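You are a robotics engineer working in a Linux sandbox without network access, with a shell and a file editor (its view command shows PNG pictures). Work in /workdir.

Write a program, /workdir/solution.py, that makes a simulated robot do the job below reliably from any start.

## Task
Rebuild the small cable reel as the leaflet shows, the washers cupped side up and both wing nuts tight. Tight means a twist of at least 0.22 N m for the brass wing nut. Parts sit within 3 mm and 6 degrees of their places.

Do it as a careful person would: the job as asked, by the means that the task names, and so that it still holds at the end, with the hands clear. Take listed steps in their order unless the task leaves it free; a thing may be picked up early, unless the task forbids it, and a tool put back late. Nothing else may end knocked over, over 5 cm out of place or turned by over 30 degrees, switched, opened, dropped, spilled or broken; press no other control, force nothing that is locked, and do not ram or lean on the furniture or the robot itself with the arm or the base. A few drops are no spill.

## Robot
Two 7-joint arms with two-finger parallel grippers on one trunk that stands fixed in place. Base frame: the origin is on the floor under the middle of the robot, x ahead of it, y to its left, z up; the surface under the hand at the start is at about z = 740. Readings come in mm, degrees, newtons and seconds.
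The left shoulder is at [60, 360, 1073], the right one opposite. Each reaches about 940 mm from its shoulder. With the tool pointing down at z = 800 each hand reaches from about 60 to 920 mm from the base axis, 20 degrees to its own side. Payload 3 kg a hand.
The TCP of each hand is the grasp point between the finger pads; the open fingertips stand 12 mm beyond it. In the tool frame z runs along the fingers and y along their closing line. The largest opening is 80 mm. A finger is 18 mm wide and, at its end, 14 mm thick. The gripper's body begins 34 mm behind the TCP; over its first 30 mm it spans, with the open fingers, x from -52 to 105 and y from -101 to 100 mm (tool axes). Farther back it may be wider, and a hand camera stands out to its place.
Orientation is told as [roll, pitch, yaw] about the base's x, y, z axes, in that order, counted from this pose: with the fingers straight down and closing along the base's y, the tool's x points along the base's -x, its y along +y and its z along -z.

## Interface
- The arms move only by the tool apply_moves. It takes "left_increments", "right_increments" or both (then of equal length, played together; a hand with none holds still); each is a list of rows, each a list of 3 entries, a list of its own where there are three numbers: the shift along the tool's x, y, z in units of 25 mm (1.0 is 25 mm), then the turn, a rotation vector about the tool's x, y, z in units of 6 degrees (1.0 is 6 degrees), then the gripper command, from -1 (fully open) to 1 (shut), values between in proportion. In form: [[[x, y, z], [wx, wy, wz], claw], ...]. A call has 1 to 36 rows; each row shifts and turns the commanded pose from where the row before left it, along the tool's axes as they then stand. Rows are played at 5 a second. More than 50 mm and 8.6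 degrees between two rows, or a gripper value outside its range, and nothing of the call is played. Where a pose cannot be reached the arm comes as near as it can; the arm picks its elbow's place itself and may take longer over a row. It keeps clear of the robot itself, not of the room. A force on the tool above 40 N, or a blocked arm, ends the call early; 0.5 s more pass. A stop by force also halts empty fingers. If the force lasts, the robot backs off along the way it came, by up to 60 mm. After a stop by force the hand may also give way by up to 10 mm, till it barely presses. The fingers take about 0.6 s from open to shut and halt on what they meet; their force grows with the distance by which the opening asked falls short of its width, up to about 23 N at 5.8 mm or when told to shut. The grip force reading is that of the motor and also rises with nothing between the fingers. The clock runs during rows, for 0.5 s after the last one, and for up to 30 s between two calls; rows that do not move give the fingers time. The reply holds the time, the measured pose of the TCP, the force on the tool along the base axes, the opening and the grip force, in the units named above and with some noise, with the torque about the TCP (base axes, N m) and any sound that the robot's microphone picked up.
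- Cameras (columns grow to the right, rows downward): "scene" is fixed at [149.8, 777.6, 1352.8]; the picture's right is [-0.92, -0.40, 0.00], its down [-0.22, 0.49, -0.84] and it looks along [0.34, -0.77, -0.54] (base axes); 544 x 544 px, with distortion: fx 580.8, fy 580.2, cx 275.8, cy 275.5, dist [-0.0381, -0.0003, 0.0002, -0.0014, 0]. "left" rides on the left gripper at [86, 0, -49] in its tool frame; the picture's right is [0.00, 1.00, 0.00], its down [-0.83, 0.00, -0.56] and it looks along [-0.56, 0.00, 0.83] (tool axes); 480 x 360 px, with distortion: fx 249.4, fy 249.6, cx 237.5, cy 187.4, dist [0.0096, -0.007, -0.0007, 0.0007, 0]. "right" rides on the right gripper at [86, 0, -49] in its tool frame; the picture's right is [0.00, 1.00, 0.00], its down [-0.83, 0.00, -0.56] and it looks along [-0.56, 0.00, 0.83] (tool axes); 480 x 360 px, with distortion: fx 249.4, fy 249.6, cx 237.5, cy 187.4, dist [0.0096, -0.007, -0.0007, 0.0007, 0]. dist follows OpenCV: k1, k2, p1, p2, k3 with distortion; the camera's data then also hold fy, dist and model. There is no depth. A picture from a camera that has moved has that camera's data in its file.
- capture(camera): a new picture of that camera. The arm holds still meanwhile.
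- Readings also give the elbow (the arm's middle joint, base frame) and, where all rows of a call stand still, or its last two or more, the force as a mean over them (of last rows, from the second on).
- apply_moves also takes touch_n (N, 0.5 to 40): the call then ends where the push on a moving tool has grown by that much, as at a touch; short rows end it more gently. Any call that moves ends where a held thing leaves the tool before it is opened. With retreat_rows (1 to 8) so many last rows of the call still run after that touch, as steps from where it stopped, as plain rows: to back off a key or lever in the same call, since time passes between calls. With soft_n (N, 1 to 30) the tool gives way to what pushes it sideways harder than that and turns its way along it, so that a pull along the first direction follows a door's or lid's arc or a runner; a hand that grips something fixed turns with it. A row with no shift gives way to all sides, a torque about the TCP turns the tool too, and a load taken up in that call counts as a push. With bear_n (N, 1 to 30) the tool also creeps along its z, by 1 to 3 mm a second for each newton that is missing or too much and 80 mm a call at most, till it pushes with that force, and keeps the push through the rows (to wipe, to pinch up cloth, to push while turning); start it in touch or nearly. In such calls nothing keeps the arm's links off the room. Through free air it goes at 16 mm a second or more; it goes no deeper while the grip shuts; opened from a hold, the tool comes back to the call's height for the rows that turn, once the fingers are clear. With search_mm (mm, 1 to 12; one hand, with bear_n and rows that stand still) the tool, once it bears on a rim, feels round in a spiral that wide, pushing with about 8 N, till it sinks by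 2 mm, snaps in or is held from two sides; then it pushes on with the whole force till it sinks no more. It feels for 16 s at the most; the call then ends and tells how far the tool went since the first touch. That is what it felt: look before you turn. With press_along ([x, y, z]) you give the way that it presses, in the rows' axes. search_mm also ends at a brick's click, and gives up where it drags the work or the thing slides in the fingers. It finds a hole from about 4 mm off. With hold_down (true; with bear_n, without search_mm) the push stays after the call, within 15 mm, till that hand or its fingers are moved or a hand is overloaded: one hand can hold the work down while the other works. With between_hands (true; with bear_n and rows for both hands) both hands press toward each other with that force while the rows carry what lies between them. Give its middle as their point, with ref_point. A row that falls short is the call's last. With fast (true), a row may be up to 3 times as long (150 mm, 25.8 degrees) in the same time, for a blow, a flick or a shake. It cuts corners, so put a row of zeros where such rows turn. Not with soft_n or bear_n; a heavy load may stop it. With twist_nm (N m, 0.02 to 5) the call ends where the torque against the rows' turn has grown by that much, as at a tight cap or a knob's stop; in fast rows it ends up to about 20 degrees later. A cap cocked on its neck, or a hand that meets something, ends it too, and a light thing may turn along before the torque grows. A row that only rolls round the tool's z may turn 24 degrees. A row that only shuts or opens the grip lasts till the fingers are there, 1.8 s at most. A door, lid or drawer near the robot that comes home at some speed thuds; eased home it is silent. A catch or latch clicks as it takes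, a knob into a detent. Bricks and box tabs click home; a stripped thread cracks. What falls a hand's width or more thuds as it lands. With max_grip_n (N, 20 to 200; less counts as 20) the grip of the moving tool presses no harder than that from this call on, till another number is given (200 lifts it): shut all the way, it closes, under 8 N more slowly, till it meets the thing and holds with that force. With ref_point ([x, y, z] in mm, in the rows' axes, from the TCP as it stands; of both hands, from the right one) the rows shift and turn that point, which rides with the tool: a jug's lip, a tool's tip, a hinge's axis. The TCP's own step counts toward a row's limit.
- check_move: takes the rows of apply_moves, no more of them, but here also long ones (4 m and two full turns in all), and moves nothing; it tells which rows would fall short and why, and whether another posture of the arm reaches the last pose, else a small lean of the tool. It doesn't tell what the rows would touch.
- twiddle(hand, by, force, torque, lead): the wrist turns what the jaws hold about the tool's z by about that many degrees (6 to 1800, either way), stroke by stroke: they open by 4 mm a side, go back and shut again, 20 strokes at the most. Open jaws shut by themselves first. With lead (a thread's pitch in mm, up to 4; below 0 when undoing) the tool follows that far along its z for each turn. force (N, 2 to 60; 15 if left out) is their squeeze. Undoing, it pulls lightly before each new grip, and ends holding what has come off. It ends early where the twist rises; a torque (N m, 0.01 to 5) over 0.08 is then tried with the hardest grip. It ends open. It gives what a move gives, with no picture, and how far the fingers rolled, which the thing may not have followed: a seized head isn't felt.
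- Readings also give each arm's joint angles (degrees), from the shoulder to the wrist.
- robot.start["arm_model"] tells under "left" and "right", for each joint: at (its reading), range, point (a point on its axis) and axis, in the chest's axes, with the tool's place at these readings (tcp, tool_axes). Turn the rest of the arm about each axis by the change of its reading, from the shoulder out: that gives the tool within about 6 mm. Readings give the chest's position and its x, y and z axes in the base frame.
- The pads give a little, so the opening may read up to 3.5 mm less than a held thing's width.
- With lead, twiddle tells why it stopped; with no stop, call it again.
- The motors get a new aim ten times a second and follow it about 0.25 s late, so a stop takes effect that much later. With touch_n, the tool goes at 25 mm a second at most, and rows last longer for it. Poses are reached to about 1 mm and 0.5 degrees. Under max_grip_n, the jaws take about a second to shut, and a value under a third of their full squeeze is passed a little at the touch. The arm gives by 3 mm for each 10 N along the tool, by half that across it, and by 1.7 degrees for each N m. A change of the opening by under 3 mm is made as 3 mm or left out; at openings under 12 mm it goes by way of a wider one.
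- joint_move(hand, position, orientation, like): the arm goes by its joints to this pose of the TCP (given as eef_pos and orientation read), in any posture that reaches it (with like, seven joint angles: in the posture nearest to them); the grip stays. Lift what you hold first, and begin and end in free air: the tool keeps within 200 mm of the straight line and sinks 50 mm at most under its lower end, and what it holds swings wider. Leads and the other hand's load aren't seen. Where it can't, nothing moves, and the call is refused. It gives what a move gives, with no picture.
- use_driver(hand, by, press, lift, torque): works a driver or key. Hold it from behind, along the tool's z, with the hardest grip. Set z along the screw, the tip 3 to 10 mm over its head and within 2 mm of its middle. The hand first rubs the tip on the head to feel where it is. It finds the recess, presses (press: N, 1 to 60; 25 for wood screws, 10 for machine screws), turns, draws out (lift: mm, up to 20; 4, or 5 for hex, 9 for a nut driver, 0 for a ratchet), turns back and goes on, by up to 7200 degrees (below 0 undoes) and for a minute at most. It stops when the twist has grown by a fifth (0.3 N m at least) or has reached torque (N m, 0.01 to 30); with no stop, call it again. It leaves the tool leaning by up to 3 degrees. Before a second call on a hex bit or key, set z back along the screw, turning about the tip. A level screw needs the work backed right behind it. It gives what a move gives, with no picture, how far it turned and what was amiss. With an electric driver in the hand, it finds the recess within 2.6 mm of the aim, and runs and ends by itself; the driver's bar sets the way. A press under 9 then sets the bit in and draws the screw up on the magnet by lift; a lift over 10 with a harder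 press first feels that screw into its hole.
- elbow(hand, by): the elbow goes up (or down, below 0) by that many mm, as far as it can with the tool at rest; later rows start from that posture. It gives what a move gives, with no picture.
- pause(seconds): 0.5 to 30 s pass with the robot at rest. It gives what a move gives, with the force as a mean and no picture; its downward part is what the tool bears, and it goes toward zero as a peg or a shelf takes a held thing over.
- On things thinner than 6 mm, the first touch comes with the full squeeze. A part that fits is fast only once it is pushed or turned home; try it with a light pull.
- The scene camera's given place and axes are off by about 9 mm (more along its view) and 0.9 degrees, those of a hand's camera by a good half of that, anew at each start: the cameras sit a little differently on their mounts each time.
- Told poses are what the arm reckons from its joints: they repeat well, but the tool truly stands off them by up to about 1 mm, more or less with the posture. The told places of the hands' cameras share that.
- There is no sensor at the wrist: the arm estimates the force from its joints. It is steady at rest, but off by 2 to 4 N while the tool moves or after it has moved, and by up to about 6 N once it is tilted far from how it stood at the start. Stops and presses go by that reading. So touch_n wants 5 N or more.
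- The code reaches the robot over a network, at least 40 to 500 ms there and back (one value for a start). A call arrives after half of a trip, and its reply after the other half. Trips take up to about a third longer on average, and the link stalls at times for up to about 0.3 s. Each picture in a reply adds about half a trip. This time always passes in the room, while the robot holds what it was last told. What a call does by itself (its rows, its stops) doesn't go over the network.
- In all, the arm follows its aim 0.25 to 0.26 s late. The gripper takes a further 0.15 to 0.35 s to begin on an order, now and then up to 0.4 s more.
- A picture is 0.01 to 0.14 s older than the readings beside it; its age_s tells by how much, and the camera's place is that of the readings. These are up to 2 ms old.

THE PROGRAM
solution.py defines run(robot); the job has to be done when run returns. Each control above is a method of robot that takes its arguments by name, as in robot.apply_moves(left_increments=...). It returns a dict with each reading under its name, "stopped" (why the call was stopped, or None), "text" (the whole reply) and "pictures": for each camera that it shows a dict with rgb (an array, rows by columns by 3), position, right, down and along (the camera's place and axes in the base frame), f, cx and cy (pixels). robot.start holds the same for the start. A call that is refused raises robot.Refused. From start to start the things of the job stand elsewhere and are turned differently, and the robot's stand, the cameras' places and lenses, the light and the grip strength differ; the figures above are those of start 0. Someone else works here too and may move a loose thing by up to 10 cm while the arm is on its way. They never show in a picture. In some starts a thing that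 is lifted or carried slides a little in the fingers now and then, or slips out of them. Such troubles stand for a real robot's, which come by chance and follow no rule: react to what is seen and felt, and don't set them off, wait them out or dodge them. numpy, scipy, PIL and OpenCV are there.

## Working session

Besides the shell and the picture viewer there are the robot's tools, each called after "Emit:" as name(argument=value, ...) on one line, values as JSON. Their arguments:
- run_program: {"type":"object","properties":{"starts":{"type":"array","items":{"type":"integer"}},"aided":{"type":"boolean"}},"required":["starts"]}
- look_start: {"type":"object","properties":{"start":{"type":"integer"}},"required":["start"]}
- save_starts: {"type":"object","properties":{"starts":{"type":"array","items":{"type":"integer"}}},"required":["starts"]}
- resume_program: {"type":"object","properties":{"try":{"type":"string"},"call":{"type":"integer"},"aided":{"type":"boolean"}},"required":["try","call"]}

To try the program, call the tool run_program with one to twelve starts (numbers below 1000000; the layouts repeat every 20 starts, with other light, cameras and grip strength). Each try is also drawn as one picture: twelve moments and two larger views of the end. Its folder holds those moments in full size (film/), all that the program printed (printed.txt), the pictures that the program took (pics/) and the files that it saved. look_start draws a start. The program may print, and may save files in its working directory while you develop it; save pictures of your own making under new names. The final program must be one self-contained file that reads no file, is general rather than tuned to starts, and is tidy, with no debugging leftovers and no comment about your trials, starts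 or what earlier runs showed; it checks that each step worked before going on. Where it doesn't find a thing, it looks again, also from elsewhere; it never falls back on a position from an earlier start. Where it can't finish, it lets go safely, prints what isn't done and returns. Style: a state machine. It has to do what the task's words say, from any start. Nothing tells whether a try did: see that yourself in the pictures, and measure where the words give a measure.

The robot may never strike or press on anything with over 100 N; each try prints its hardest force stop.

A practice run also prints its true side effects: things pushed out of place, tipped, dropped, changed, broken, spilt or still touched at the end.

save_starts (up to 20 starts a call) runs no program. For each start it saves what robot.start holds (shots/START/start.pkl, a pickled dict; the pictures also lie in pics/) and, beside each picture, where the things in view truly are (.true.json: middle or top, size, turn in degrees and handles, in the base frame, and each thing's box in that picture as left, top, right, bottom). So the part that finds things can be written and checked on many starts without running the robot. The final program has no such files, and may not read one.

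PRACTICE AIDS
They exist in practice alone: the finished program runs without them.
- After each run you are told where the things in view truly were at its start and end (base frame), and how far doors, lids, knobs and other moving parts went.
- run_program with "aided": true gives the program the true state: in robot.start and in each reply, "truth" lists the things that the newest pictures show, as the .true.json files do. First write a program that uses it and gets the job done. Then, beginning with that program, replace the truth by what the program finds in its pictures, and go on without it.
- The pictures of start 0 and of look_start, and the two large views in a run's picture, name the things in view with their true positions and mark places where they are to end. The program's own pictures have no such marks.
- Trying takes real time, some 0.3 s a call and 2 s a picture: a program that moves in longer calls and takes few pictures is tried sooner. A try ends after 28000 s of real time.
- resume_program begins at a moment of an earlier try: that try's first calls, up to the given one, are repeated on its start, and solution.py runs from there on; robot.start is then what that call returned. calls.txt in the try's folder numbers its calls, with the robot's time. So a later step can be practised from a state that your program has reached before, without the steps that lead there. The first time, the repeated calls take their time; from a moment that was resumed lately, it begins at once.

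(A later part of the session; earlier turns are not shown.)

```bash
cd /workdir && cat src/d_job.py
```

```text
# ---------------------------------------------------------------- the job

BASE_FACE = TABLE + BASE_HEIGHT
BOARD_FACE = TABLE + BOARD_HEIGHT
LOOSE_FACE = TABLE + STAND_HEIGHT + FLANGE_THICKNESS
STAVE_LIFT = BOLT_LENGTH + TENON_LENGTH + 18.0
CLEAR_HEIGHT = BASE_FACE + BOLT_LENGTH + 45.0
TOP_TRAVEL = BASE_FACE + BOLT_LENGTH + FLANGE_THICKNESS + 20.0
FINGER_WIDTH = 18.0
RIM_REACH = math.sqrt(FLANGE_RADIUS ** 2 - 40.0 ** 2)
HAND_OUTLINE = [(x, side * y, -40) for x, y in ((105, 25), (70, 30), (35, 60), (35, 100), (0, 100), (-35, 100), (-52, 50), (-52, 0)) for side in (-1, 1)]
PEG_ROW, PEG_PLACES, STAND_PLACE = -112.0, (82.0, 30.0, -27.0, -80.0), 45.0
PRESS, PITCH = 10.0, 1.25
FIRM_TWIST, ENOUGH_TWIST = 0.42, 0.33
CAMERA_FREEDOM = (6, 6, 6, 1, 1, 1)
REST = {"left": Pose((420, 340, 1030), TOOL_DOWN), "right": Pose((420, -330, 1030), TOOL_DOWN)}
LOOKOUTS = {"left": [(550, 170), (600, 0), (550, 330), (720, 150), (420, 50)],
            "right": [(550, -270), (700, -270), (430, -300), (550, -100)]}


SEARCH = [np.zeros(3)] + [radius * toward(angle) for radius, step in ((0.9, 90), (1.7, 45)) for angle in range(0, 360, step)]


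def between(a, b):
    return Pose((a.pos + b.pos) / 2, yaw=a.yaw + wrap(b.yaw - a.yaw) / 2)


def rim_grip(direction, lean):
    """The pose, on a flange, of an open hand whose fingers lie against the rim; it leans outward that much."""
    axes = tool_axes((0, -lean, direction + 180))
    return Pose(RIM_REACH * toward(direction) - FLANGE_THICKNESS * UP - axes @ (-FINGER_WIDTH / 2, 0, 7.0), axes)


class Job:
    def __init__(self, robot):
        self.link = Link(robot)
        self.left, self.right = Hand(self.link, "left"), Hand(self.link, "right")
        self.base = self.top = self.rack = None
        self.filled = []
        self.taken = []
        self.washers_on, self.nuts_on = [], []

    def lookouts(self, hand):
        for x, y in LOOKOUTS[hand.side]:
            yield hand.look_at(vec(x, y, TABLE), 436, 0, 20)

    def rest(self, hand):
        hand.travel(REST[hand.side], CLEAR_HEIGHT + 60)

    def calibrate(self, hand, flange, first_view, stations):
        """Corrects where the hand's camera is thought to sit, from several views of a flange."""
        bearing = hand.bearing(flange.pos)
        views = [first_view] + [hand.look_at(flange.pos, distance, bearing + yaw, slant) for yaw, slant, distance in stations]
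        flange, share = fit(Flange(), views, flange, (20, 20, 10, 0, 0, 10), (14, 10, 6, 3, 2, 1.5), camera_freedom=CAMERA_FREEDOM)
        if share < 0.55:
            hand.camera_fix = np.zeros(6)
            raise Trouble(f"the views of the {hand.side} camera do not agree")
        return flange, views

    def find_top(self):
        for view in self.lookouts(self.right):
            top = find_flange(view, vec(600, -250, LOOSE_FACE))
            if top:
                break
        else:
            raise Trouble("the loose flange is not to be seen")
        top, views = self.calibrate(self.right, top, view, ((-30, 15, 240), (30, 42, 260), (140, 22, 230)))
        top = along_holes(views[1:], top)
        self.top, share = fit(Flange(holes=True), views, top, (20, 20, 10, 0, 0, 10), (2, 1.5), camera_freedom=CAMERA_FREEDOM)
        dbg("top", self.top.pos, self.top.yaw, share, self.right.camera_fix)
        self.rest(self.right)
        return "find_base"

    def find_base(self):
        for view in self.lookouts(self.left):
            base = find_flange(view, vec(600, 50, BASE_FACE))
            if base:
                break
        else:
            raise Trouble("the bolted flange is not to be seen")
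        base, views = self.calibrate(self.left, base, view, ((-140, 22, 260), (-20, 42, 290), (30, 15, 270)))
        base = along_bolts(views[1:], base)
        self.base, share = fit(Flange(), views, base, (20, 20, 10, 0, 0, 10), (2, 1.5), bolt_blocks(base), CAMERA_FREEDOM)
        dbg("base", self.base.pos, self.base.yaw, share, self.left.camera_fix)
        return "find_rack"

    def find_rack(self):
        for x, y in ((550, 300), (700, 280), (430, 280), (550, 170)):
            view = self.left.look_at(vec(x, y, TABLE), 400, 0, 20)
            self.rack = find_stave_board(view, vec(x, y, self.base.pos[2] - BASE_HEIGHT + BOARD_HEIGHT), range(6))
            if self.rack:
                dbg("rack", self.rack.pos, self.rack.yaw)
                return "take_stave"
        raise Trouble("the stave board is not to be seen")

    def reel_blocks(self, base=None):
        base = base or self.base
        return bolt_blocks(base) + [b for k in self.filled for b in stave_blocks(slot_pose(base, k))]

    def sight_base(self, views, more_blocks=()):
        model = Flange([k for k in range(6) if k not in self.filled])
        base, share = fit(model, views, self.base, (6, 6, 0.5, 0, 0, 4), (5, 3, 2, 1.5), self.reel_blocks() + list(more_blocks))
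        dbg("  base seen", base.pos - self.base.pos, round(base.yaw - self.base.yaw, 2), round(share, 2))
        if share < 0.5:
            raise Trouble("the reel is not where it was")
        self.base = base

    def plan_stave(self, stave, slot):
        """The stave's pose, turned as suits best, and the tool's pose on it."""
        plans = []
        for yaw, bother in ((180, 0), (0, 12)):
            for pitch in (0, -8, 8, -15, 15):
                place = (0, 0, STAVE_BODY + 15.0) if pitch else (4.5, 0, STAVE_BODY)
                grip = Pose(place, tool_axes((0, pitch, yaw)))
                for turned in (stave, stave.turned(180)):
                    ends = [end @ grip for end in (turned, slot)]
                    cost = bother + 1.5 * abs(pitch) + sum(self.left.strain(end, end.raised(STAVE_LIFT)) for end in ends)
                    plans.append((cost + 0.03 * abs(wrap((turned @ grip).yaw - 180)), turned, grip))
        return min(plans, key=lambda plan: plan[0])[1:]

    def take_stave(self):
        hand = self.left
        places = rack_poses(self.rack)
        left_over = [k for k in range(6) if k not in self.taken]
        number = left_over[0]
        stave, grip = self.plan_stave(places[number], slot_pose(self.base, len(self.filled)))
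        self.width = TENON_WIDTH if grip.pos[2] > STAVE_BODY + 5 else STAVE_WIDTH
        hand.set_gap(self.width + 9)
        hand.travel((stave @ grip).raised(50), CLEAR_HEIGHT)
        view = hand.look()
        others = [b for k in left_over[1:] for b in stave_blocks(places[k])]
        seen, share = fit(Stave(True), [view], stave, (3, 3, 0.7, 0, 0, 0.5), (8, 4, 2, 1.5), others)
        dbg("  stave seen", stave.into(seen.pos), round(wrap(seen.yaw - stave.yaw), 2), round(share, 2))
        if share < 0.45:
            raise Trouble("the stave is not where it was")
        hand.steer((seen @ grip).raised(26))
        if not hand.feel(seen @ grip, 5.0):
            raise Trouble("the fingers met something beside the stave")
        hand.open_to(0)
        if abs(hand.gap - self.width + 1.5) > 3:
            raise Trouble("the stave is not in the fingers")
        self.held = hand.tool.inverse() @ seen
        self.taken.append(number)
        hand.go(hand.aim.raised(16), step=8)
        return "set_stave"

    def sight_held_stave(self, view):
        stave, share = fit(Stave(False), [view], view.tool @ self.held, (5, 1.0, 4, 0.5, 4, 0.4), (8, 4, 2, 1.5), self.reel_blocks())
        held = view.tool.inverse() @ stave
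        dbg("  held seen", self.held.into(held.pos), rotvec_of(self.held.axes.T @ held.axes), round(share, 2))
        if share > 0.4:
            self.held = held

    def set_stave(self):
        hand, number = self.left, len(self.filled)

        def seat():
            return slot_pose(self.base, number) @ self.held.inverse()

        height = seat().pos[2] + STAVE_LIFT
        hand.travel(seat().at(height), height)
        for rise in (TENON_LENGTH + 14, TENON_LENGTH + 7):
            view = hand.look()
            self.sight_base([view], stave_blocks(view.tool @ self.held))
            self.sight_held_stave(view)
            hand.go(seat().at(hand.pos[2]), seat().raised(rise), step=25) if rise > 20 else hand.steer(seat().raised(rise))
        dbg("  off", slot_pose(self.base, number).into((hand.tool @ self.held).pos))
        hand.steer(seat().raised(TENON_LENGTH + 1.5))
        dbg("  off", slot_pose(self.base, number).into((hand.tool @ self.held).pos))
        hand.feel(seat().raised(-1.0), 3.0, 12.0)
        short = hand.true_pos[2] - seat().pos[2]
        dbg("  short", short, slot_pose(self.base, number).into((hand.tool @ self.held).pos))
        if short > 2.0:
            raise Trouble("the stave did not go into its slot")
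        hand.open_to(self.width + 8)
        hand.go(hand.aim.raised(60), step=20)
        self.filled.append(number)
        view = hand.look()
        slot = slot_pose(self.base, number)
        seen, share = fit(Stave(True), [view], slot, (2, 2, 3, 2, 2, 3), (4, 2, 1.5))
        dbg("  placed seen", slot.into(seen.pos), rotvec_of(slot.axes.T @ seen.axes), round(share, 2))
        return "take_stave" if len(self.filled) < 6 else "take_top"

    def plan_top(self):
        """The hands' poses on the flange, and by how much it is turned against the bolted one."""
        def cost(hand, grip, seat):
            ends = [self.top @ grip, seat @ grip]
            lifted = [end.raised(TOP_TRAVEL - flange.pos[2]) for end, flange in zip(ends, (self.top, seat))]
            outline = ends[0].out([(105, 25, -40), (105, -25, -40), (35, 100, -40), (35, -100, -40), (35, 60, -40), (35, -60, -40)])
            crowding = max(0.0, 92.0 - np.linalg.norm(outline[:, :2] - self.base.pos[:2], axis=1).min())
            swing = hand.angles_for(ends[1])[2] - hand.angles_for(ends[0])[2]
            wound = abs(swing - wrap(seat.yaw - self.top.yaw)) > 90
            return hand.strain(*ends, *lifted) + 6.0 * crowding + 1000.0 * wound

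        def nearness(grips, flange):
            wrists = [(flange @ grip).out((0, 0, -WRIST_BEHIND))[:2] for grip in grips]
            return min(off_segment(wrists[0], SHOULDER["right"][:2], wrists[1]), off_segment(wrists[1], SHOULDER["left"][:2], wrists[0]))

        plans = []
        for half_turn in (0, 180):
            seat = self.base.raised(STAVE_BODY + FLANGE_THICKNESS).turned(half_turn)
            for direction in range(0, 360, 5):
                sides = [(flange.yaw + direction + 90) % 360 - 90 for flange in (self.top, seat)]
                if not all(10 <= side <= 170 for side in sides):
                    continue
                choices = [[(cost(hand, rim_grip(direction + side, lean), seat) + abs(lean - 8), rim_grip(direction + side, lean), lean) for lean in (0, 8, 16, 24)]
                           for hand, side in ((self.left, 0), (self.right, 180))]
                for (left_cost, left, a), (right_cost, right, b) in itertools.product(*choices):
                    near = min(nearness((left, right), flange) for flange in (self.top, seat))
                    plans.append((left_cost + right_cost + 1.5 * max(0.0, 230.0 - near), (left, right), half_turn, np.round(sides), a, b, round(near), round(left_cost), round(right_cost)))
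        best = min(plans, key=lambda plan: plan[0])
        dbg("  top plan", best[0], best[2:])
        return best[1:3]

    def sight_top(self, view, guess, freedom=(6, 6, 1, 0, 0, 4)):
        top, share = fit(Flange(holes=True), [view], guess, freedom, (5, 3, 2, 1.5))
        dbg("  top seen", top.pos - guess.pos, rotvec_of(top.axes @ guess.axes.T), round(share, 2))
        if share < 0.5:
            raise Trouble("the loose flange is not where it was")
        return top

    def take_top(self):
        hands = (self.left, self.right)
        self.sight_base([self.left.look_at(self.base.pos, 280, self.left.bearing(self.base.pos), 15, CLEAR_HEIGHT)])
        grips, self.half_turn = self.plan_top()
        pair = self.pair = Pair(hands, grips, self.top.at(TOP_TRAVEL + 20), 12.0)
        for hand, tool in zip(hands, pair.tools(pair.aim, pair.spread)):
            hand.set_gap(80)
            hand.travel(tool, tool.pos[2] + 30)
        self.stand = self.top = between(*[self.sight_top(hand.look(), self.top) for hand in hands])
        pair.carry(self.top.at(pair.aim.pos[2]), self.top.raised(25), step=25)
        if not pair.carry(pair.led(self.top), step=5, touch_n=8):
            raise Trouble("the fingers met something beside the flange")
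        pair.carry(pair.led(self.top), spread=1.0, step=4)
        pair.carry(pair.led(self.top), spread=-5.0, step=2)
        self.held = pair.flange.inverse() @ self.top
        pair.carry(pair.aim.raised(15), step=5)
        dbg("  squeeze", pair.squeeze, self.held.pos, self.held.yaw)
        if pair.squeeze < 2.0:
            raise Trouble("the flange is not between the hands")
        return "set_top"

    def set_top(self):
        pair = self.pair

        def seat(rise):
            return self.base.raised(STAVE_BODY + FLANGE_THICKNESS + rise).turned(self.half_turn + self.held.yaw * -1)

        tips = BOLT_LENGTH - STAVE_BODY
        pair.carry(pair.aim.at(TOP_TRAVEL), seat(0).at(TOP_TRAVEL), seat(tips + 8))
        dbg("  squeeze", pair.squeeze)
        bases = []
        for hand in pair.hands:
            base, share = fit(Drum(), [hand.look()], self.base, (6, 6, 2, 0, 0, 4), (5, 3, 2, 1.5), [block(pair.flange, (-100, -100, -13), (100, 100, 1))])
            dbg("  base seen", base.pos - self.base.pos, round(base.yaw - self.base.yaw, 2), round(share, 2))
            bases.append(base)
        self.base = between(*bases)
        for offset in SEARCH:
            pair.carry(pair.led(seat(tips + 3).shifted(offset)), step=4)
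            pair.carry(pair.led(seat(tips + 2).shifted(offset)), step=4)
            dbg("  top off", pair.flange.pos - seat(tips).pos, wrap(pair.flange.yaw - seat(0).yaw))
            pair.carry(pair.led(seat(tips - 7).shifted(offset)), step=2)
            lag = pair.flange.pos[2] - seat(tips - 7).pos[2]
            dbg("  lag", lag, [hand.read("ft_force") for hand in pair.hands])
            if lag < 2.5:
                break
            pair.carry(pair.aim.raised(10), step=4)
        else:
            raise Trouble("the flange does not go over the bolts")
        pair.carry(pair.led(seat(14)), step=4)
        pair.carry(pair.led(seat(-2)), step=2)
        dbg("  lag", pair.flange.pos - seat(0).pos, [hand.read("ft_force") for hand in pair.hands])
        pair.carry(pair.aim.raised(2), spread=12, step=3)
        pair.carry(pair.aim.raised(80), step=20)
        for hand in pair.hands:
            self.sight_top(hand.look(), seat(0), (3, 3, 3, 2, 2, 2))
        return "find_tray"

    # ------------------------------------------------------------ washers

    def find_tray(self):
        hand = self.right
        self.rest(self.left)
        middle = at_height(self.stand.pos, BOARD_FACE)
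        view = hand.look_at(middle - 50 * toward(hand.bearing(middle)), 330, hand.bearing(middle), 15, CLEAR_HEIGHT + 40)
        for guess in find_boards(view, middle, 200.0):
            tray, share = fit(Board(), [view], guess, LYING_FLAT, (8, 4, 2, 1.5))
            dbg("  tray", tray.pos, tray.yaw, share, tray.into(middle))
            if share > 0.6:
                self.tray = tray if tray.into(middle)[0] > 0 else tray.turned(180)
                return "take_washer"
        raise Trouble("the flange board is not to be seen")

    def crowding(self, tool):
        """How far the hand in this pose comes too near to the reel."""
        outline = tool.out(HAND_OUTLINE)
        return max(0.0, FLANGE_RADIUS + 12.0 - np.linalg.norm(outline[:, :2] - self.base.pos[:2], axis=1).min())

    def upright_tool(self, hand, point, yaws, liked):
        """Of the poses at the point with the fingers down and one of these yaws, the handiest."""
        tools = [Pose(point, tool_axes((0, 0, yaw))) for yaw in yaws]
        return min(tools, key=lambda tool: hand.strain(tool) + 5.0 * self.crowding(tool) + 0.1 * abs(wrap(tool.yaw + 180 - liked)))

    def take_washer(self):
        hand = self.right
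        pegs = self.tray.out((PEG_ROW, 55, 15))
        view = hand.look_at(pegs, 230, hand.easy_yaw(pegs), 20, CLEAR_HEIGHT)
        washers = find_washers(view, pegs, 140.0)
        dbg("  washers", [w.pos for w in washers])
        if not washers:
            raise Trouble("no washer is to be seen")
        washer = max(washers, key=lambda w: norm(w.pos - self.base.pos))
        tool = self.upright_tool(hand, washer.pos + 4.0 * UP, self.tray.yaw + np.array([-110, -90, -70, 70, 90, 110]), hand.easy_yaw(washer.pos))
        hand.set_gap(2 * WASHER_RADIUS + 10)
        hand.travel(tool.raised(35), CLEAR_HEIGHT)
        washer, share = fit(Washer(), [hand.look()], washer, (5, 5, 3, 0, 0, 0), (10, 5, 2, 1.5))
        dbg("  washer seen", washer.pos, share)
        tool = Pose(washer.pos + 4.0 * UP, tool.axes)
        hand.steer(tool.raised(14))
        if not hand.feel(tool):
            raise Trouble("the fingers met something beside the washer")
        hand.open_to(0)
        self.held = hand.tool.inverse() @ washer
        hand.go(hand.aim.raised(25), step=10)
        self.sight_held_washer(hand.look())
        return "set_washer"

    def sight_held_washer(self, view):
        washer, share = fit(Washer(), [view], view.tool @ self.held, (2, 2, 2, 4, 4, 0), (5, 3, 2, 1.5))
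        held = view.tool.inverse() @ washer
        dbg("  held washer", held.pos, held.axes[:, 2], share)
        if share > 0.5:
            self.held = held

    def sight_reel(self, view, blocks=()):
        reel = self.base.raised(STAVE_BODY + FLANGE_THICKNESS)
        seen, share = fit(Flange(), [view], reel, (6, 6, 1, 0, 0, 4), (14, 8, 4, 2, 1.5), bolt_blocks(self.base) + list(blocks))
        dbg("  reel seen", seen.pos - reel.pos, wrap(seen.yaw - reel.yaw), share)
        if share < 0.5:
            raise Trouble("the reel is not where it was")
        self.base = seen.raised(-STAVE_BODY - FLANGE_THICKNESS)

    def bolt_tip(self, number):
        return bolt_pose(self.base, number).pos + BOLT_LENGTH * UP

    def over_bolt(self, number, rise, yaw):
        """The tool pose that holds the thing level, its origin that far above the bolt's tip."""
        axes = tool_axes((0, 0, yaw))
        up = axes @ self.held.axes[:, 2]
        axes = spin(np.degrees(np.cross(up, UP))) @ axes
        return Pose(self.bolt_tip(number) + rise * UP - axes @ self.held.pos, axes)

    def slip_over(self, hand, pose_at, above, below):
        """Lowers the held thing from the one height to the other; where it meets an edge, tries beside that place."""
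        for offset in SEARCH:
            hand.steer(pose_at(above).shifted(offset))
            hand.feel(pose_at(below).shifted(offset), 1.5, 5.0)
            dbg("  off", hand.true_pos - pose_at(below).pos)
            if hand.true_pos[2] < pose_at(below).pos[2] + 2.0:
                return
            hand.go(hand.aim.at(pose_at(above).pos[2]))
        raise Trouble("it does not go over the bolt")

    def set_washer(self):
        hand, number = self.right, len(self.washers_on)
        yaw = hand.bearing(self.base.pos) + 15
        hand.travel(self.over_bolt(number, 40, yaw), CLEAR_HEIGHT)
        view = hand.look()
        self.sight_held_washer(view)
        self.sight_reel(view, [block(view.tool @ self.held, (-19, -19, -5), (19, 19, 1))])
        hand.steer(self.over_bolt(number, 16, yaw))
        self.slip_over(hand, lambda rise: self.over_bolt(number, rise, yaw), 7.0, -7.0)
        self.sight_held_washer(hand.look())
        hand.open_to(2 * WASHER_RADIUS + 10)
        hand.go(hand.aim.raised(45), step=15)
        place = Pose(self.bolt_tip(number) - 12 * UP)
        washer, share = fit(Washer(), [hand.look()], place, (2, 2, 2, 4, 4, 0), (5, 3, 2, 1.5), bolt_blocks(self.base))
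        dbg("  washer placed", washer.pos - place.pos, washer.tilt, share)
        self.washers_on.append(number)
        return "take_washer" if len(self.washers_on) < 2 else "find_nut"

    # ------------------------------------------------------------ wing nuts

    def ground(self, points, others=()):
        """The height of what lies under these points."""
        local = self.tray.into(points)
        x, y = local[..., 0], local[..., 1]
        height = np.where((np.abs(x) < 151.5) & (np.abs(y) < 111.5), 0.0, -BOARD_HEIGHT)
        for peg in PEG_PLACES:
            height = np.where(np.hypot(x - PEG_ROW, y - peg) < 7.0, 15.0, height)
        height = np.where(np.hypot(x - STAND_PLACE, y) < 44.0, STAND_HEIGHT - BOARD_HEIGHT, height) + self.tray.pos[2]
        for other in others:
            height = np.where(np.linalg.norm(points[..., :2] - other[:2], axis=-1) < 20.0, np.maximum(height, other[2] + 14.0), height)
        return height

    def find_nut(self):
        hand = self.right
        middle = self.tray.out((-90, -50, 8))
        view = hand.look_at(middle, 260, hand.easy_yaw(middle), 15, CLEAR_HEIGHT)
        self.nut_places = [view.on_level(pixel, middle[2]) for pixel, _ in brass_patches(view, 60)]
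        self.nut_places = [p for p in self.nut_places if norm(p - middle) < 160]
        dbg("  nuts", self.nut_places)
        self.nut_places.sort(key=lambda p: -p[0])
        self.nut_place = self.nut_places.pop(0)
        return "take_nut"

    def nut_grips(self, nut):
        """Ways to take the nut from above: cost, tool pose, width and whether it is held by the tips of its wings."""
        ways = [((-19.3, 0, WING_TIP_HEIGHT), (19.3, 0, WING_TIP_HEIGHT), (0, -4, 4), True)]
        if nut.tilt > 30:
            ways += [((0, 0, 0), (0, 0, 15.5), (0,), False)]
            ways += [((side * 20.3, 0, 14.2), (side * 12.0, 0, 20.4), (0,), False) for side in (-1, 1)]
        x, y = np.meshgrid(np.linspace(-9, 9, 7), np.linspace(1.0, 18.5, 7))
        grips = []
        for kind, (a, b, offsets, by_tips) in enumerate(ways):
            a, b = nut.out(a), nut.out(b)
            width = norm((b - a)[:2])
            for flip, offset in itertools.product((90, -90), offsets):
                tool = Pose((a + b) / 2, tool_axes((0, 0, heading(b - a) + flip))) @ Pose((offset, 0, 0))
                soles = np.concatenate([tool.out(np.stack([x, side * (y + width / 2), 0 * x], -1)) for side in (-1, 1)])
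                floor, lowest = self.ground(soles, self.nut_places).max(), min(a[2], b[2])
                tool = tool.at(max(floor, lowest - 10.0) + FINGERTIP)
                depth = min(lowest - floor, 6.0)
                turns_up = nut.tilt < 30 or (by_tips and tool.axes[:, 0] @ nut.axes[:, 2] > 0)
                cost = (0, 45, 40, 40)[kind] + 40 * (not turns_up) + 2 * abs(offset) - 3 * depth + 300 * (depth < 0.8)
                grips.append((cost + self.right.strain(tool) + 5.0 * self.crowding(tool), tool, width, turns_up, kind, depth))
        return sorted(grips, key=lambda grip: grip[0])

    def take_nut(self):
        hand, place = self.right, self.nut_place
        easy = hand.easy_yaw(place)
        views = [hand.look_at(place, 150, easy + yaw, 30, place[2] + 70) for yaw in (-45, 45)]
        nut = find_nut(views, place)
        cost, tool, width, turns_up, kind, depth = self.nut_grips(nut)[0]
        dbg("  nut grip", cost, tool.pos, width, turns_up, kind, depth)
        hand.set_gap(width + 9)
        hand.travel(tool.raised(32), place[2] + 70)
        view = hand.look()
        seen, misfit = fit_nut([Silhouette(view, nut.out(NUT_MIDDLE), 10.0)], nut, (1, 1, 1, 2, 2, 2))
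        dbg("  nut seen", seen.pos - nut.pos, misfit)
        tool = tool.shifted(at_height(seen.out(NUT_MIDDLE) - nut.out(NUT_MIDDLE), 0))
        hand.steer(tool.raised(18))
        hand.steer(tool.raised(8)) if depth < 4 else None
        hand.feel(tool.raised(-2.0 if depth < 4 else 0.7), 1.5 if depth < 4 else 3.0, 5.0)
        dbg("  down", hand.true_pos - tool.pos)
        hand.open_to(0)
        self.held = hand.tool.inverse() @ seen
        hand.go(hand.aim.raised(20), step=10)
        self.sight_held_nut(hand.look())
        return "set_nut" if nut.tilt < 30 else "stand_nut" if turns_up else "lay_nut"

    def sight_held_nut(self, view):
        guess = view.tool @ self.held
        nut, misfit = fit_nut([Silhouette(view, guess.out(NUT_MIDDLE), 15.0)], guess, (2, 2, 2, 8, 8, 8) if guess.tilt > 30 else (1, 1, 1, 1, 1, 1))
        self.held = view.tool.inverse() @ nut
        dbg("  held nut", self.held.pos, self.held.axes[:, 2], self.held.axes[:, 0], misfit)

    def put_on_stand(self, axes):
        hand = self.right
        top = self.tray.out((STAND_PLACE, 0, STAND_HEIGHT - BOARD_HEIGHT))
        nut = Pose((0, 0, 0), axes) @ self.held
        fingers = Pose((0, 0, 0), axes).out([(x, 0, FINGERTIP) for x in (-9, 9)])
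        lowest = np.vstack([nut.out(np.vstack(NUT_PARTS)), fingers])[:, 2].min()
        tool = Pose(at_height(top - nut.out(NUT_MIDDLE), top[2] - lowest), axes)
        level = Pose(tool.pos + 50 * UP, tool_axes((0, 0, hand.angles_for(tool)[2])))
        hand.go(hand.aim.at(top[2] + 70), level, tool.raised(50), tool.raised(8), step=25)
        hand.feel(tool.raised(-3), 1.5, 5.0)
        dbg("  down", hand.true_pos - tool.pos)
        hand.open_to(hand.gap + 12)
        hand.go(hand.aim.raised(55), step=15)
        self.nut_place = top + NUT_MIDDLE
        return "take_nut"

    def lay_nut(self):
        bore = tool_axes((0, 0, 0)) @ self.held.axes[:, 2]
        top = self.tray.out((STAND_PLACE, 0, 0))
        yaw = self.right.pick_yaw(top, self.right.easy_yaw(top) + 180 - heading(bore), 360)
        return self.put_on_stand(tool_axes((0, 0, np.clip(yaw, self.right.easy_yaw(top) - 120, self.right.easy_yaw(top) + 120))))

    def stand_nut(self):
        return self.put_on_stand(tool_axes((0, 76, self.right.bearing(self.tray.out((STAND_PLACE, 0, 0))) + 160)))

    def set_nut(self):
        hand, number = self.right, len(self.nuts_on)
        yaw = hand.easy_yaw(self.base.pos) + 15
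        self.held.axes = np.array([[0, 1, 0], [1, 0, 0], [0, 0, -1.0]])
        hand.travel(self.over_bolt(number, 28, yaw), CLEAR_HEIGHT + 10)
        view = hand.look()
        self.sight_held_nut(view)
        self.sight_reel(view, [block(view.tool @ self.held, (-20, -9, -1), (20, 9, 22))])
        hand.steer(self.over_bolt(number, 12, yaw))
        self.slip_over(hand, lambda rise: self.over_bolt(number, rise, yaw), 3.0, -4.0)
        hand.feel(self.over_bolt(number, -9, yaw), 1.0, 5.0)
        self.nut = hand.tool @ self.held
        dbg("  nut off", self.nut.pos - self.bolt_tip(number))
        hand.open_to(NUT_SPAN + 14)
        self.nuts_on.append(number)
        return "run_down"

    def clamp_nut(self, hand, yaw):
        """Takes the nut by its barrel, so that the fingers' edges drive the wings, and bears down on it."""
        hand.go(Pose(self.nut.pos + (FINGERTIP + 6.0) * UP, tool_axes((0, 0, yaw))))
        hand.steer(Pose(self.nut.pos + (FINGERTIP + 6.0) * UP, hand.axes))
        hand.open_to(0)
        if abs(hand.gap - 14.5) > 3:
            raise Trouble("the fingers are not on the nut's barrel")
        self.bear_down(hand)

    def bear_down(self, hand):
        hand.play(hand.rows_to(at_height(hand.pos, hand.true_pos[2] - PRESS)) + hand.still(2))

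    def let_go_of_nut(self, hand):
        hand.play(hand.rows_to(at_height(hand.pos, hand.true_pos[2])) + hand.still(1))
        hand.open_to(NUT_SPAN + 14)

    def twist_home(self, hand, end, rest):
        """Turns the nut on in short steps, no farther than to the end; gives the twist that it takes."""
        twists = [0.0, 0.0]
        while hand.angles[2] > end + 1 and len(twists) < 12 and min(twists[-2:]) < FIRM_TWIST:
            hand.play(hand.rows_to(angles=hand.angles - (0, 0, min(6, hand.angles[2] - end)), count=2) + hand.still(2))
            twists.append(hand.read("torque")[2] - rest)
        dbg("  twists", np.array(twists), hand.read("ft_force"))
        return min(twists[-2:]) if min(twists[-2:]) >= FIRM_TWIST else np.median(twists[-5:]) * (len(twists) > 9)

    def run_down(self):
        hand, rests = self.right, []
        start = hand.easy_yaw(self.nut.pos) + 90
        for stroke in range(20):
            self.clamp_nut(hand, start)
            rests.append(hand.read("torque")[2])
            twist, end = 0.0, start - 180
            while twist < ENOUGH_TWIST and hand.angles[2] > end + 1:
                if not hand.play(hand.rows_to(angles=(0, 0, end), count=math.ceil((hand.angles[2] - end) / (15 if stroke < 9 else 6))) + hand.still(2), twist_nm=0.4):
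                    self.bear_down(hand)
                    twist = self.twist_home(hand, end, np.mean(rests))
            dbg("  stroke", stroke, hand.true_pos, hand.read("ft_force"), hand.read("torque")[2], hand.gap)
            self.nut = Pose(at_height(self.nut.pos, max(self.nut.pos[2] - PITCH / 2, self.bolt_tip(0)[2] - 15.0)))
            self.let_go_of_nut(hand)
            if twist >= ENOUGH_TWIST:
                hand.go(hand.aim.raised(45))
                self.sight_reel(hand.look())
                return "find_nut" if len(self.nuts_on) < 2 else "finish"
        raise Trouble("the nut does not come down")

    def finish(self):
        self.rest(self.right)
        return None
```

```bash
cd /workdir && cat dev/build.sh dev/hooks.py dev/main.py dev/lg.sh dev/tl.sh dev/tv.py dev/vm.py dev/off.py; ls runs | tail -12; ls shots | head -50
```

```text
#!/bin/bash
# usage: build.sh [stop_state] [state file] [extra dev file]
cd /workdir
{ cat src/*.py dev/hooks.py; echo "STOP_AT = '${1}'"; if [ -n "$2" ]; then echo "SAVED = $(cat $2)"; else echo "SAVED = None"; fi; cat dev/main.py; [ -n "$3" ] && cat $3; } > solution.py
python3 -m py_compile solution.py && echo built

import pickle as _pk
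_log = open('log.txt', 'w')
def dbg(*a):
    print(*[round(float(x), 2) if isinstance(x, float) else x for x in a], file=_log, flush=True)
np.set_printoptions(precision=2, suppress=True, linewidth=200)
_call = Link.call
_n = [0]
def _logged(self, name, **a):
    r = _call(self, name, **a)
    _n[0] += 1
    if name == 'capture':
        pic = dict(r['pictures'][a['camera']])
        rd = {k: v for k, v in self.reading.items() if k not in ('pictures', 'arm_model', 'text')}
        h = getattr(_job[0], a['camera'], None) if _job else None
        _pk.dump({'pic': pic, 'reading': rd, 'side': a['camera'], 'fix': h and h.camera_fix, 'mount': h and (h.mount.pos, h.mount.axes)}, open(f'v{_n[0]:03d}.pkl', 'wb'))
        dbg(f'   #{_n[0]} capture {a["camera"]}')
        _watch(r)
    elif name != 'check_move':
        for s in ('left', 'right'):
            if f'{s}_increments' in a or a.get('hand') == s or name == 'pause':
                g = lambda k: self.reading[f'{s}_{k}']
                opt = {k: (np.round(v, 1).tolist() if isinstance(v, list) else v) for k, v in a.items() if 'increments' not in k}
                dbg(f'   #{_n[0]} t{self.reading["clock"]} {name[:5]} {s[0]} n{len(a.get(s + "_increments", []))} p{g("eef_pos")} o{g("orientation")} F{g("ft_force")} T{g("torque")} g{g("finger_gap")}/{g("grasp_force")} j{[round(x) for x in g("joint angles")]} e{[round(x) for x in g("elbow")]}'.replace(', ', ','), opt or '')
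        for l in r['text'].split('\n'):
            if not l.startswith(('left_', 'right_', 'clock', 'chest', 'left joints allow', 'right joints allow', 'truth')): dbg('      >>', l[:400])
    return r
Link.call = _logged
_job = []
_known = []
def _watch(r):
    for t in r.get('truth') or []:
        c = np.array(t['centre']); same = [k for k in _known if k[0] == t['name'] and norm(k[1] - c) < 6]
        if same: same[0][1] = c
        else:
            _known.append([t['name'], c])
            if _n[0] > 0 and (c[2] < 815 or 'leaf' in t['name']): dbg('   NEW', _n[0], t['name'], c, t['yaw'], t['tilt'])
def truth(link, name):
    return [t for t in link.reading['truth'] if name in t['name']]
def _flat(x):
    if isinstance(x, Pose): return ('POSE', x.pos.tolist(), x.axes.tolist())
    if isinstance(x, np.ndarray): return ('ARR', x.tolist())
    if isinstance(x, (list, tuple)): return [_flat(y) for y in x]
    if isinstance(x, dict): return {k: _flat(y) for k, y in x.items()}
    if isinstance(x, (np.floating, np.integer, np.bool_)): return x.item()
    return x
def _unflat(x):
    if isinstance(x, tuple) and x[0] == 'POSE': return Pose(x[1], x[2])
    if isinstance(x, tuple) and x[0] == 'ARR': return np.array(x[1])
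    if isinstance(x, list): return [_unflat(y) for y in x]
    if isinstance(x, dict): return {k: _unflat(y) for k, y in x.items()}
    return x
def _note(job, state):
    dbg('STATE', state, 'after call', _n[0])
    d = {k: v for k, v in job.__dict__.items() if k not in ('link', 'left', 'right', 'pair')}
    hs = {s: {k: v for k, v in getattr(job, s).__dict__.items() if k != 'link'} for s in ('left', 'right')}
    open(f'state{_n[0]:03d}.txt', 'w').write(repr(_flat({'state': state, 'job': d, 'hands': hs, 'n': _n[0]})))
def _make(robot, saved):
    if not saved:
        _watch(robot.start); job = Job(robot); _job.append(job); return job, None
    saved = _unflat(saved)
    robot.start['pictures'] = {s: dict(position=[0, 0, 0], right=[1, 0, 0], down=[0, 1, 0], along=[0, 0, 1]) for s in ('left', 'right')}
    job = Job(robot); job.__dict__.update(saved['job'])
    for s in ('left', 'right'): getattr(job, s).__dict__.update(saved['hands'][s])
    _n[0] = saved['n']; _job.append(job)
    return job, saved['state']
def run(robot):
    job, state = _make(robot, SAVED)
    state = state or "find_top"
    while state and state != STOP_AT:
        _note(job, state)
        try:
            state = getattr(job, state)()
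        except Trouble as t:
            dbg('TROUBLE', t); print('TROUBLE', state, t); job.left.look(); job.right.look()
            return
    _note(job, state)
#!/bin/bash
# usage: lg.sh run  -> notes only
grep -vE "^   #" /workdir/runs/$1/log.txt | cut -c1-${2:-170}
#!/bin/bash
# usage: tl.sh run n  -> last n lines, short
tail -${2:-20} /workdir/runs/$1/log.txt | grep -v " capture " | sed 's/ j\[[^]]*\] e\[[^]]*\]//; s/ t[0-9.]* apply / /; s/the commanded pose.*//; s/ T\[[^]]*\]//' | cut -c1-${3:-150}
import sys,glob,pickle
# usage: tv.py run first last name...
run,a,b=sys.argv[1],int(sys.argv[2]),int(sys.argv[3])
for f in sorted(glob.glob(f'/workdir/runs/{run}/v*.pkl'),key=lambda f:int(f.split('/v')[-1][:-4])):
    n=int(f.split('/v')[-1][:-4])
    if a<=n<=b:
        d=pickle.load(open(f,'rb')); r=d['reading']
        print(n,d['side'][0],r.get(d['side']+'_eef_pos'),' '.join(f"{t['name'].split()[0][:4]}{t['name'].split()[-1][:3]}{[int(x) for x in t['centre']]}/{int(t['yaw'])}/{t['tilt']}".replace(' ','') for t in r.get('truth',[]) if any(k in t['name'] for k in sys.argv[4:])))
import sys,cv2,numpy as np,pickle
# usage: vm.py out cols scale v-files...   (pictures turned by 180 degrees)
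out,cols,sc=sys.argv[1],int(sys.argv[2]),float(sys.argv[3])
ims=[]
for f in sys.argv[4:]:
    b=None
    if ':' in f: f,b=f.split(':')
    d=pickle.load(open(f,'rb')); im=d['pic']['rgb'][...,::-1]
    if d['side']!='scene': im=im[::-1,::-1]
    if b: x0,y0,x1,y1=map(int,b.split(',')); im=im[y0:y1,x0:x1]
    im=cv2.resize(im,None,fx=sc,fy=sc,interpolation=cv2.INTER_CUBIC if sc>1 else cv2.INTER_AREA)
    cv2.putText(im,'/'.join(f.split('/')[-2:])[:-4],(3,12),0,0.45,(0,0,255),1)
    ims.append(im)
h=max(i.shape[0] for i in ims);w=max(i.shape[1] for i in ims)
ims=[cv2.copyMakeBorder(i,0,h-i.shape[0],0,w-i.shape[1],0) for i in ims]
while len(ims)%cols: ims.append(ims[0]*0)
cv2.imwrite(out,np.vstack([np.hstack(ims[i:i+cols]) for i in range(0,len(ims),cols)]))
import glob, pickle, json, re, sys, time, os
for _f in sorted(glob.glob('/workdir/src/*.py')): exec(compile(open(_f).read(), _f, 'exec'))
np.set_printoptions(precision=2, suppress=True, linewidth=200)
class FakeHand:
    def __init__(s, run, side):
        s.side = side; s.camera_fix = np.zeros(6); s.gap = 80
        s.mount = Pose(CAMERA_PLACE, np.array([[0, 1, 0], [-.827, 0, -.562], [-.562, 0, .827]]).T)
        s.mount.axes = camera_pose(dict(position=[0,0,0], right=s.mount.axes[:,0], down=s.mount.axes[:,1], along=s.mount.axes[:,2])).axes
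        s.mount.pos = vec(85.5, 0, -48.6)
_hands = {}
def lv(run, n):
    d = pickle.load(open(f'/workdir/runs/{run}/v{n:03d}.pkl', 'rb'))
    h = _hands.setdefault((run, d['side']), FakeHand(run, d['side'])); h.gap = d['reading'][d['side'] + '_finger_gap']
    if d.get('fix') is not None: h.camera_fix = d['fix'].copy(); h.mount = Pose(*d['mount'])
    h.true_pos = np.array(d['reading'][d['side'] + '_eef_pos'])
    v = View(d['pic'], h); v.reading = d['reading']; v.raw = d['pic']['rgb']; return v
def tr(start, name):
    return [t for t in json.load(open(f'/workdir/shots/{start % 20}/pics/000_scene.true.json'))['things'] if name in t['name']]
def draw(v, items, sc=2.0, crop=None):
    im = cv2.resize(v.raw[..., ::-1], None, fx=sc, fy=sc, interpolation=cv2.INTER_CUBIC)
    allq = []
    for model, pose, col in items:
        P = pose.out(model.outline(pose.into(v.camera.pos))[:, :3]) if hasattr(model, 'outline') else pose.out(model)
        for q in v.project(P[v.sees(P)]):
            allq.append(q); cv2.circle(im, tuple(int(round(x)) for x in ((q + .5) * sc - .5) * 16), 12, col, -1, cv2.LINE_AA, 4)
    if crop and allq:
        c = (np.mean(allq, 0) * sc).astype(int); im = cv2.copyMakeBorder(im, crop, crop, crop, crop, 0)[c[1]:c[1] + 2 * crop, c[0]:c[0] + 2 * crop]
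    return np.ascontiguousarray(im[::-1, ::-1])
def mont(ims, cols, out='/workdir/m.png'):
    h = max(i.shape[0] for i in ims); w = max(i.shape[1] for i in ims)
    ims = [cv2.copyMakeBorder(i, 0, h - i.shape[0], 0, w - i.shape[1], 0) for i in ims]
    while len(ims) % cols: ims.append(ims[0] * 0)
    cv2.imwrite(out, np.vstack([np.hstack(ims[i:i + cols]) for i in range(0, len(ims), cols)]))
RED, GRN = (0, 0, 255), (0, 255, 0)
019_start1
020_start1
021_start1
022_start1
023_start1
024_start1
025_start0
025_start2
025_start4
025_start5
025_start6
025_start7
0
1
10
11
12
13
14
15
16
17
18
19
2
3
4
5
6
7
8
9
```

```bash
cd /workdir && grep -n "STATE\|TROUBLE\|stroke\|twists\|reel seen\|nut off" runs/025_start5/log.txt | tail -45 | cut -c1-170; cat runs/025_start5/printed.txt | tail -20 | cut -c1-300
```

```text
54:STATE take_stave after call 35
62:STATE set_stave after call 41
82:STATE take_stave after call 51
90:STATE set_stave after call 57
110:STATE take_stave after call 67
118:STATE set_stave after call 73
138:STATE take_stave after call 83
146:STATE set_stave after call 89
166:STATE take_stave after call 99
174:STATE set_stave after call 105
194:STATE take_top after call 115
216:STATE set_top after call 126
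245:STATE find_tray after call 138
250:STATE take_washer after call 141
264:STATE set_washer after call 150
268:  reel seen [ 0.24  0.54 -0.01] -0.35 0.98
279:STATE take_washer after call 159
293:STATE set_washer after call 168
297:  reel seen [-0.18  0.22  0.07] 0.07 0.87
328:STATE find_nut after call 189
332:STATE take_nut after call 191
352:STATE stand_nut after call 203
360:STATE take_nut after call 208
379:STATE set_nut after call 219
383:  reel seen [0.05 0.15 0.46] -0.1 0.94
400:  nut off [ 0.21 -0.44 -9.6 ]
402:STATE run_down after call 232
408:  stroke 0 [461.3 -40.3 870.6] [-4.7 -0.8 15.1] 0.08 14.3
416:  stroke 1 [462.  -40.2 870.6] [-0.5 -0.1 13.1] -0.01 14.3
424:  stroke 2 [460.3 -40.3 868.8] [-4.6 -2.3 13.8] 0.0 14.3
432:  stroke 3 [460.3 -40.  869.5] [-5.8 -1.8 14.4] 0.12 14.3
440:  stroke 4 [461.5 -40.9 868.5] [-1.4 -3.1 12.9] 0.03 14.3
448:  stroke 5 [460.4 -40.5 866.5] [-6.1 -3.2 15.3] 0.04 14.3
456:  stroke 6 [460.8 -40.3 866.5] [-4.4 -3.7 15.5] -0.04 14.3
464:  stroke 7 [461.7 -40.  866.6] [-0.1 -0.4 15.2] 0.09 14.3
472:  stroke 8 [459.8 -39.9 866.5] [-7.  -1.6 20.2] 0.14 14.3
483:  stroke 9 [461.1 -40.6 866.4] [-1.4  0.6  1.5] -0.11 14.3
498:  stroke 10 [462.6 -41.1 869. ] [-2.1 -5.2 22.8] -0.11 13.9
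513:  stroke 11 [461.1 -40.5 868.5] [-5.  -5.5 22.9] 0.04 13.9
529:  stroke 12 [460.7 -40.5 868.4] [-2.5  0.5  0.8] 0.24 14.3
545:  stroke 13 [461.  -40.7 868.3] [-0.4  1.2  1. ] 0.02 14.3
571:  twists [0.   0.   0.57 0.26 0.62 0.51] [-4.6 -1.7 24.9]
572:  stroke 14 [462.6 -37.7 868.3] [-4.6 -1.7 24.9] 0.54 14.7
587:  reel seen [-1.36 -7.5  -0.21] 2.27 0.45
588:TROUBLE the reel is not where it was
TROUBLE run_down the reel is not where it was
```

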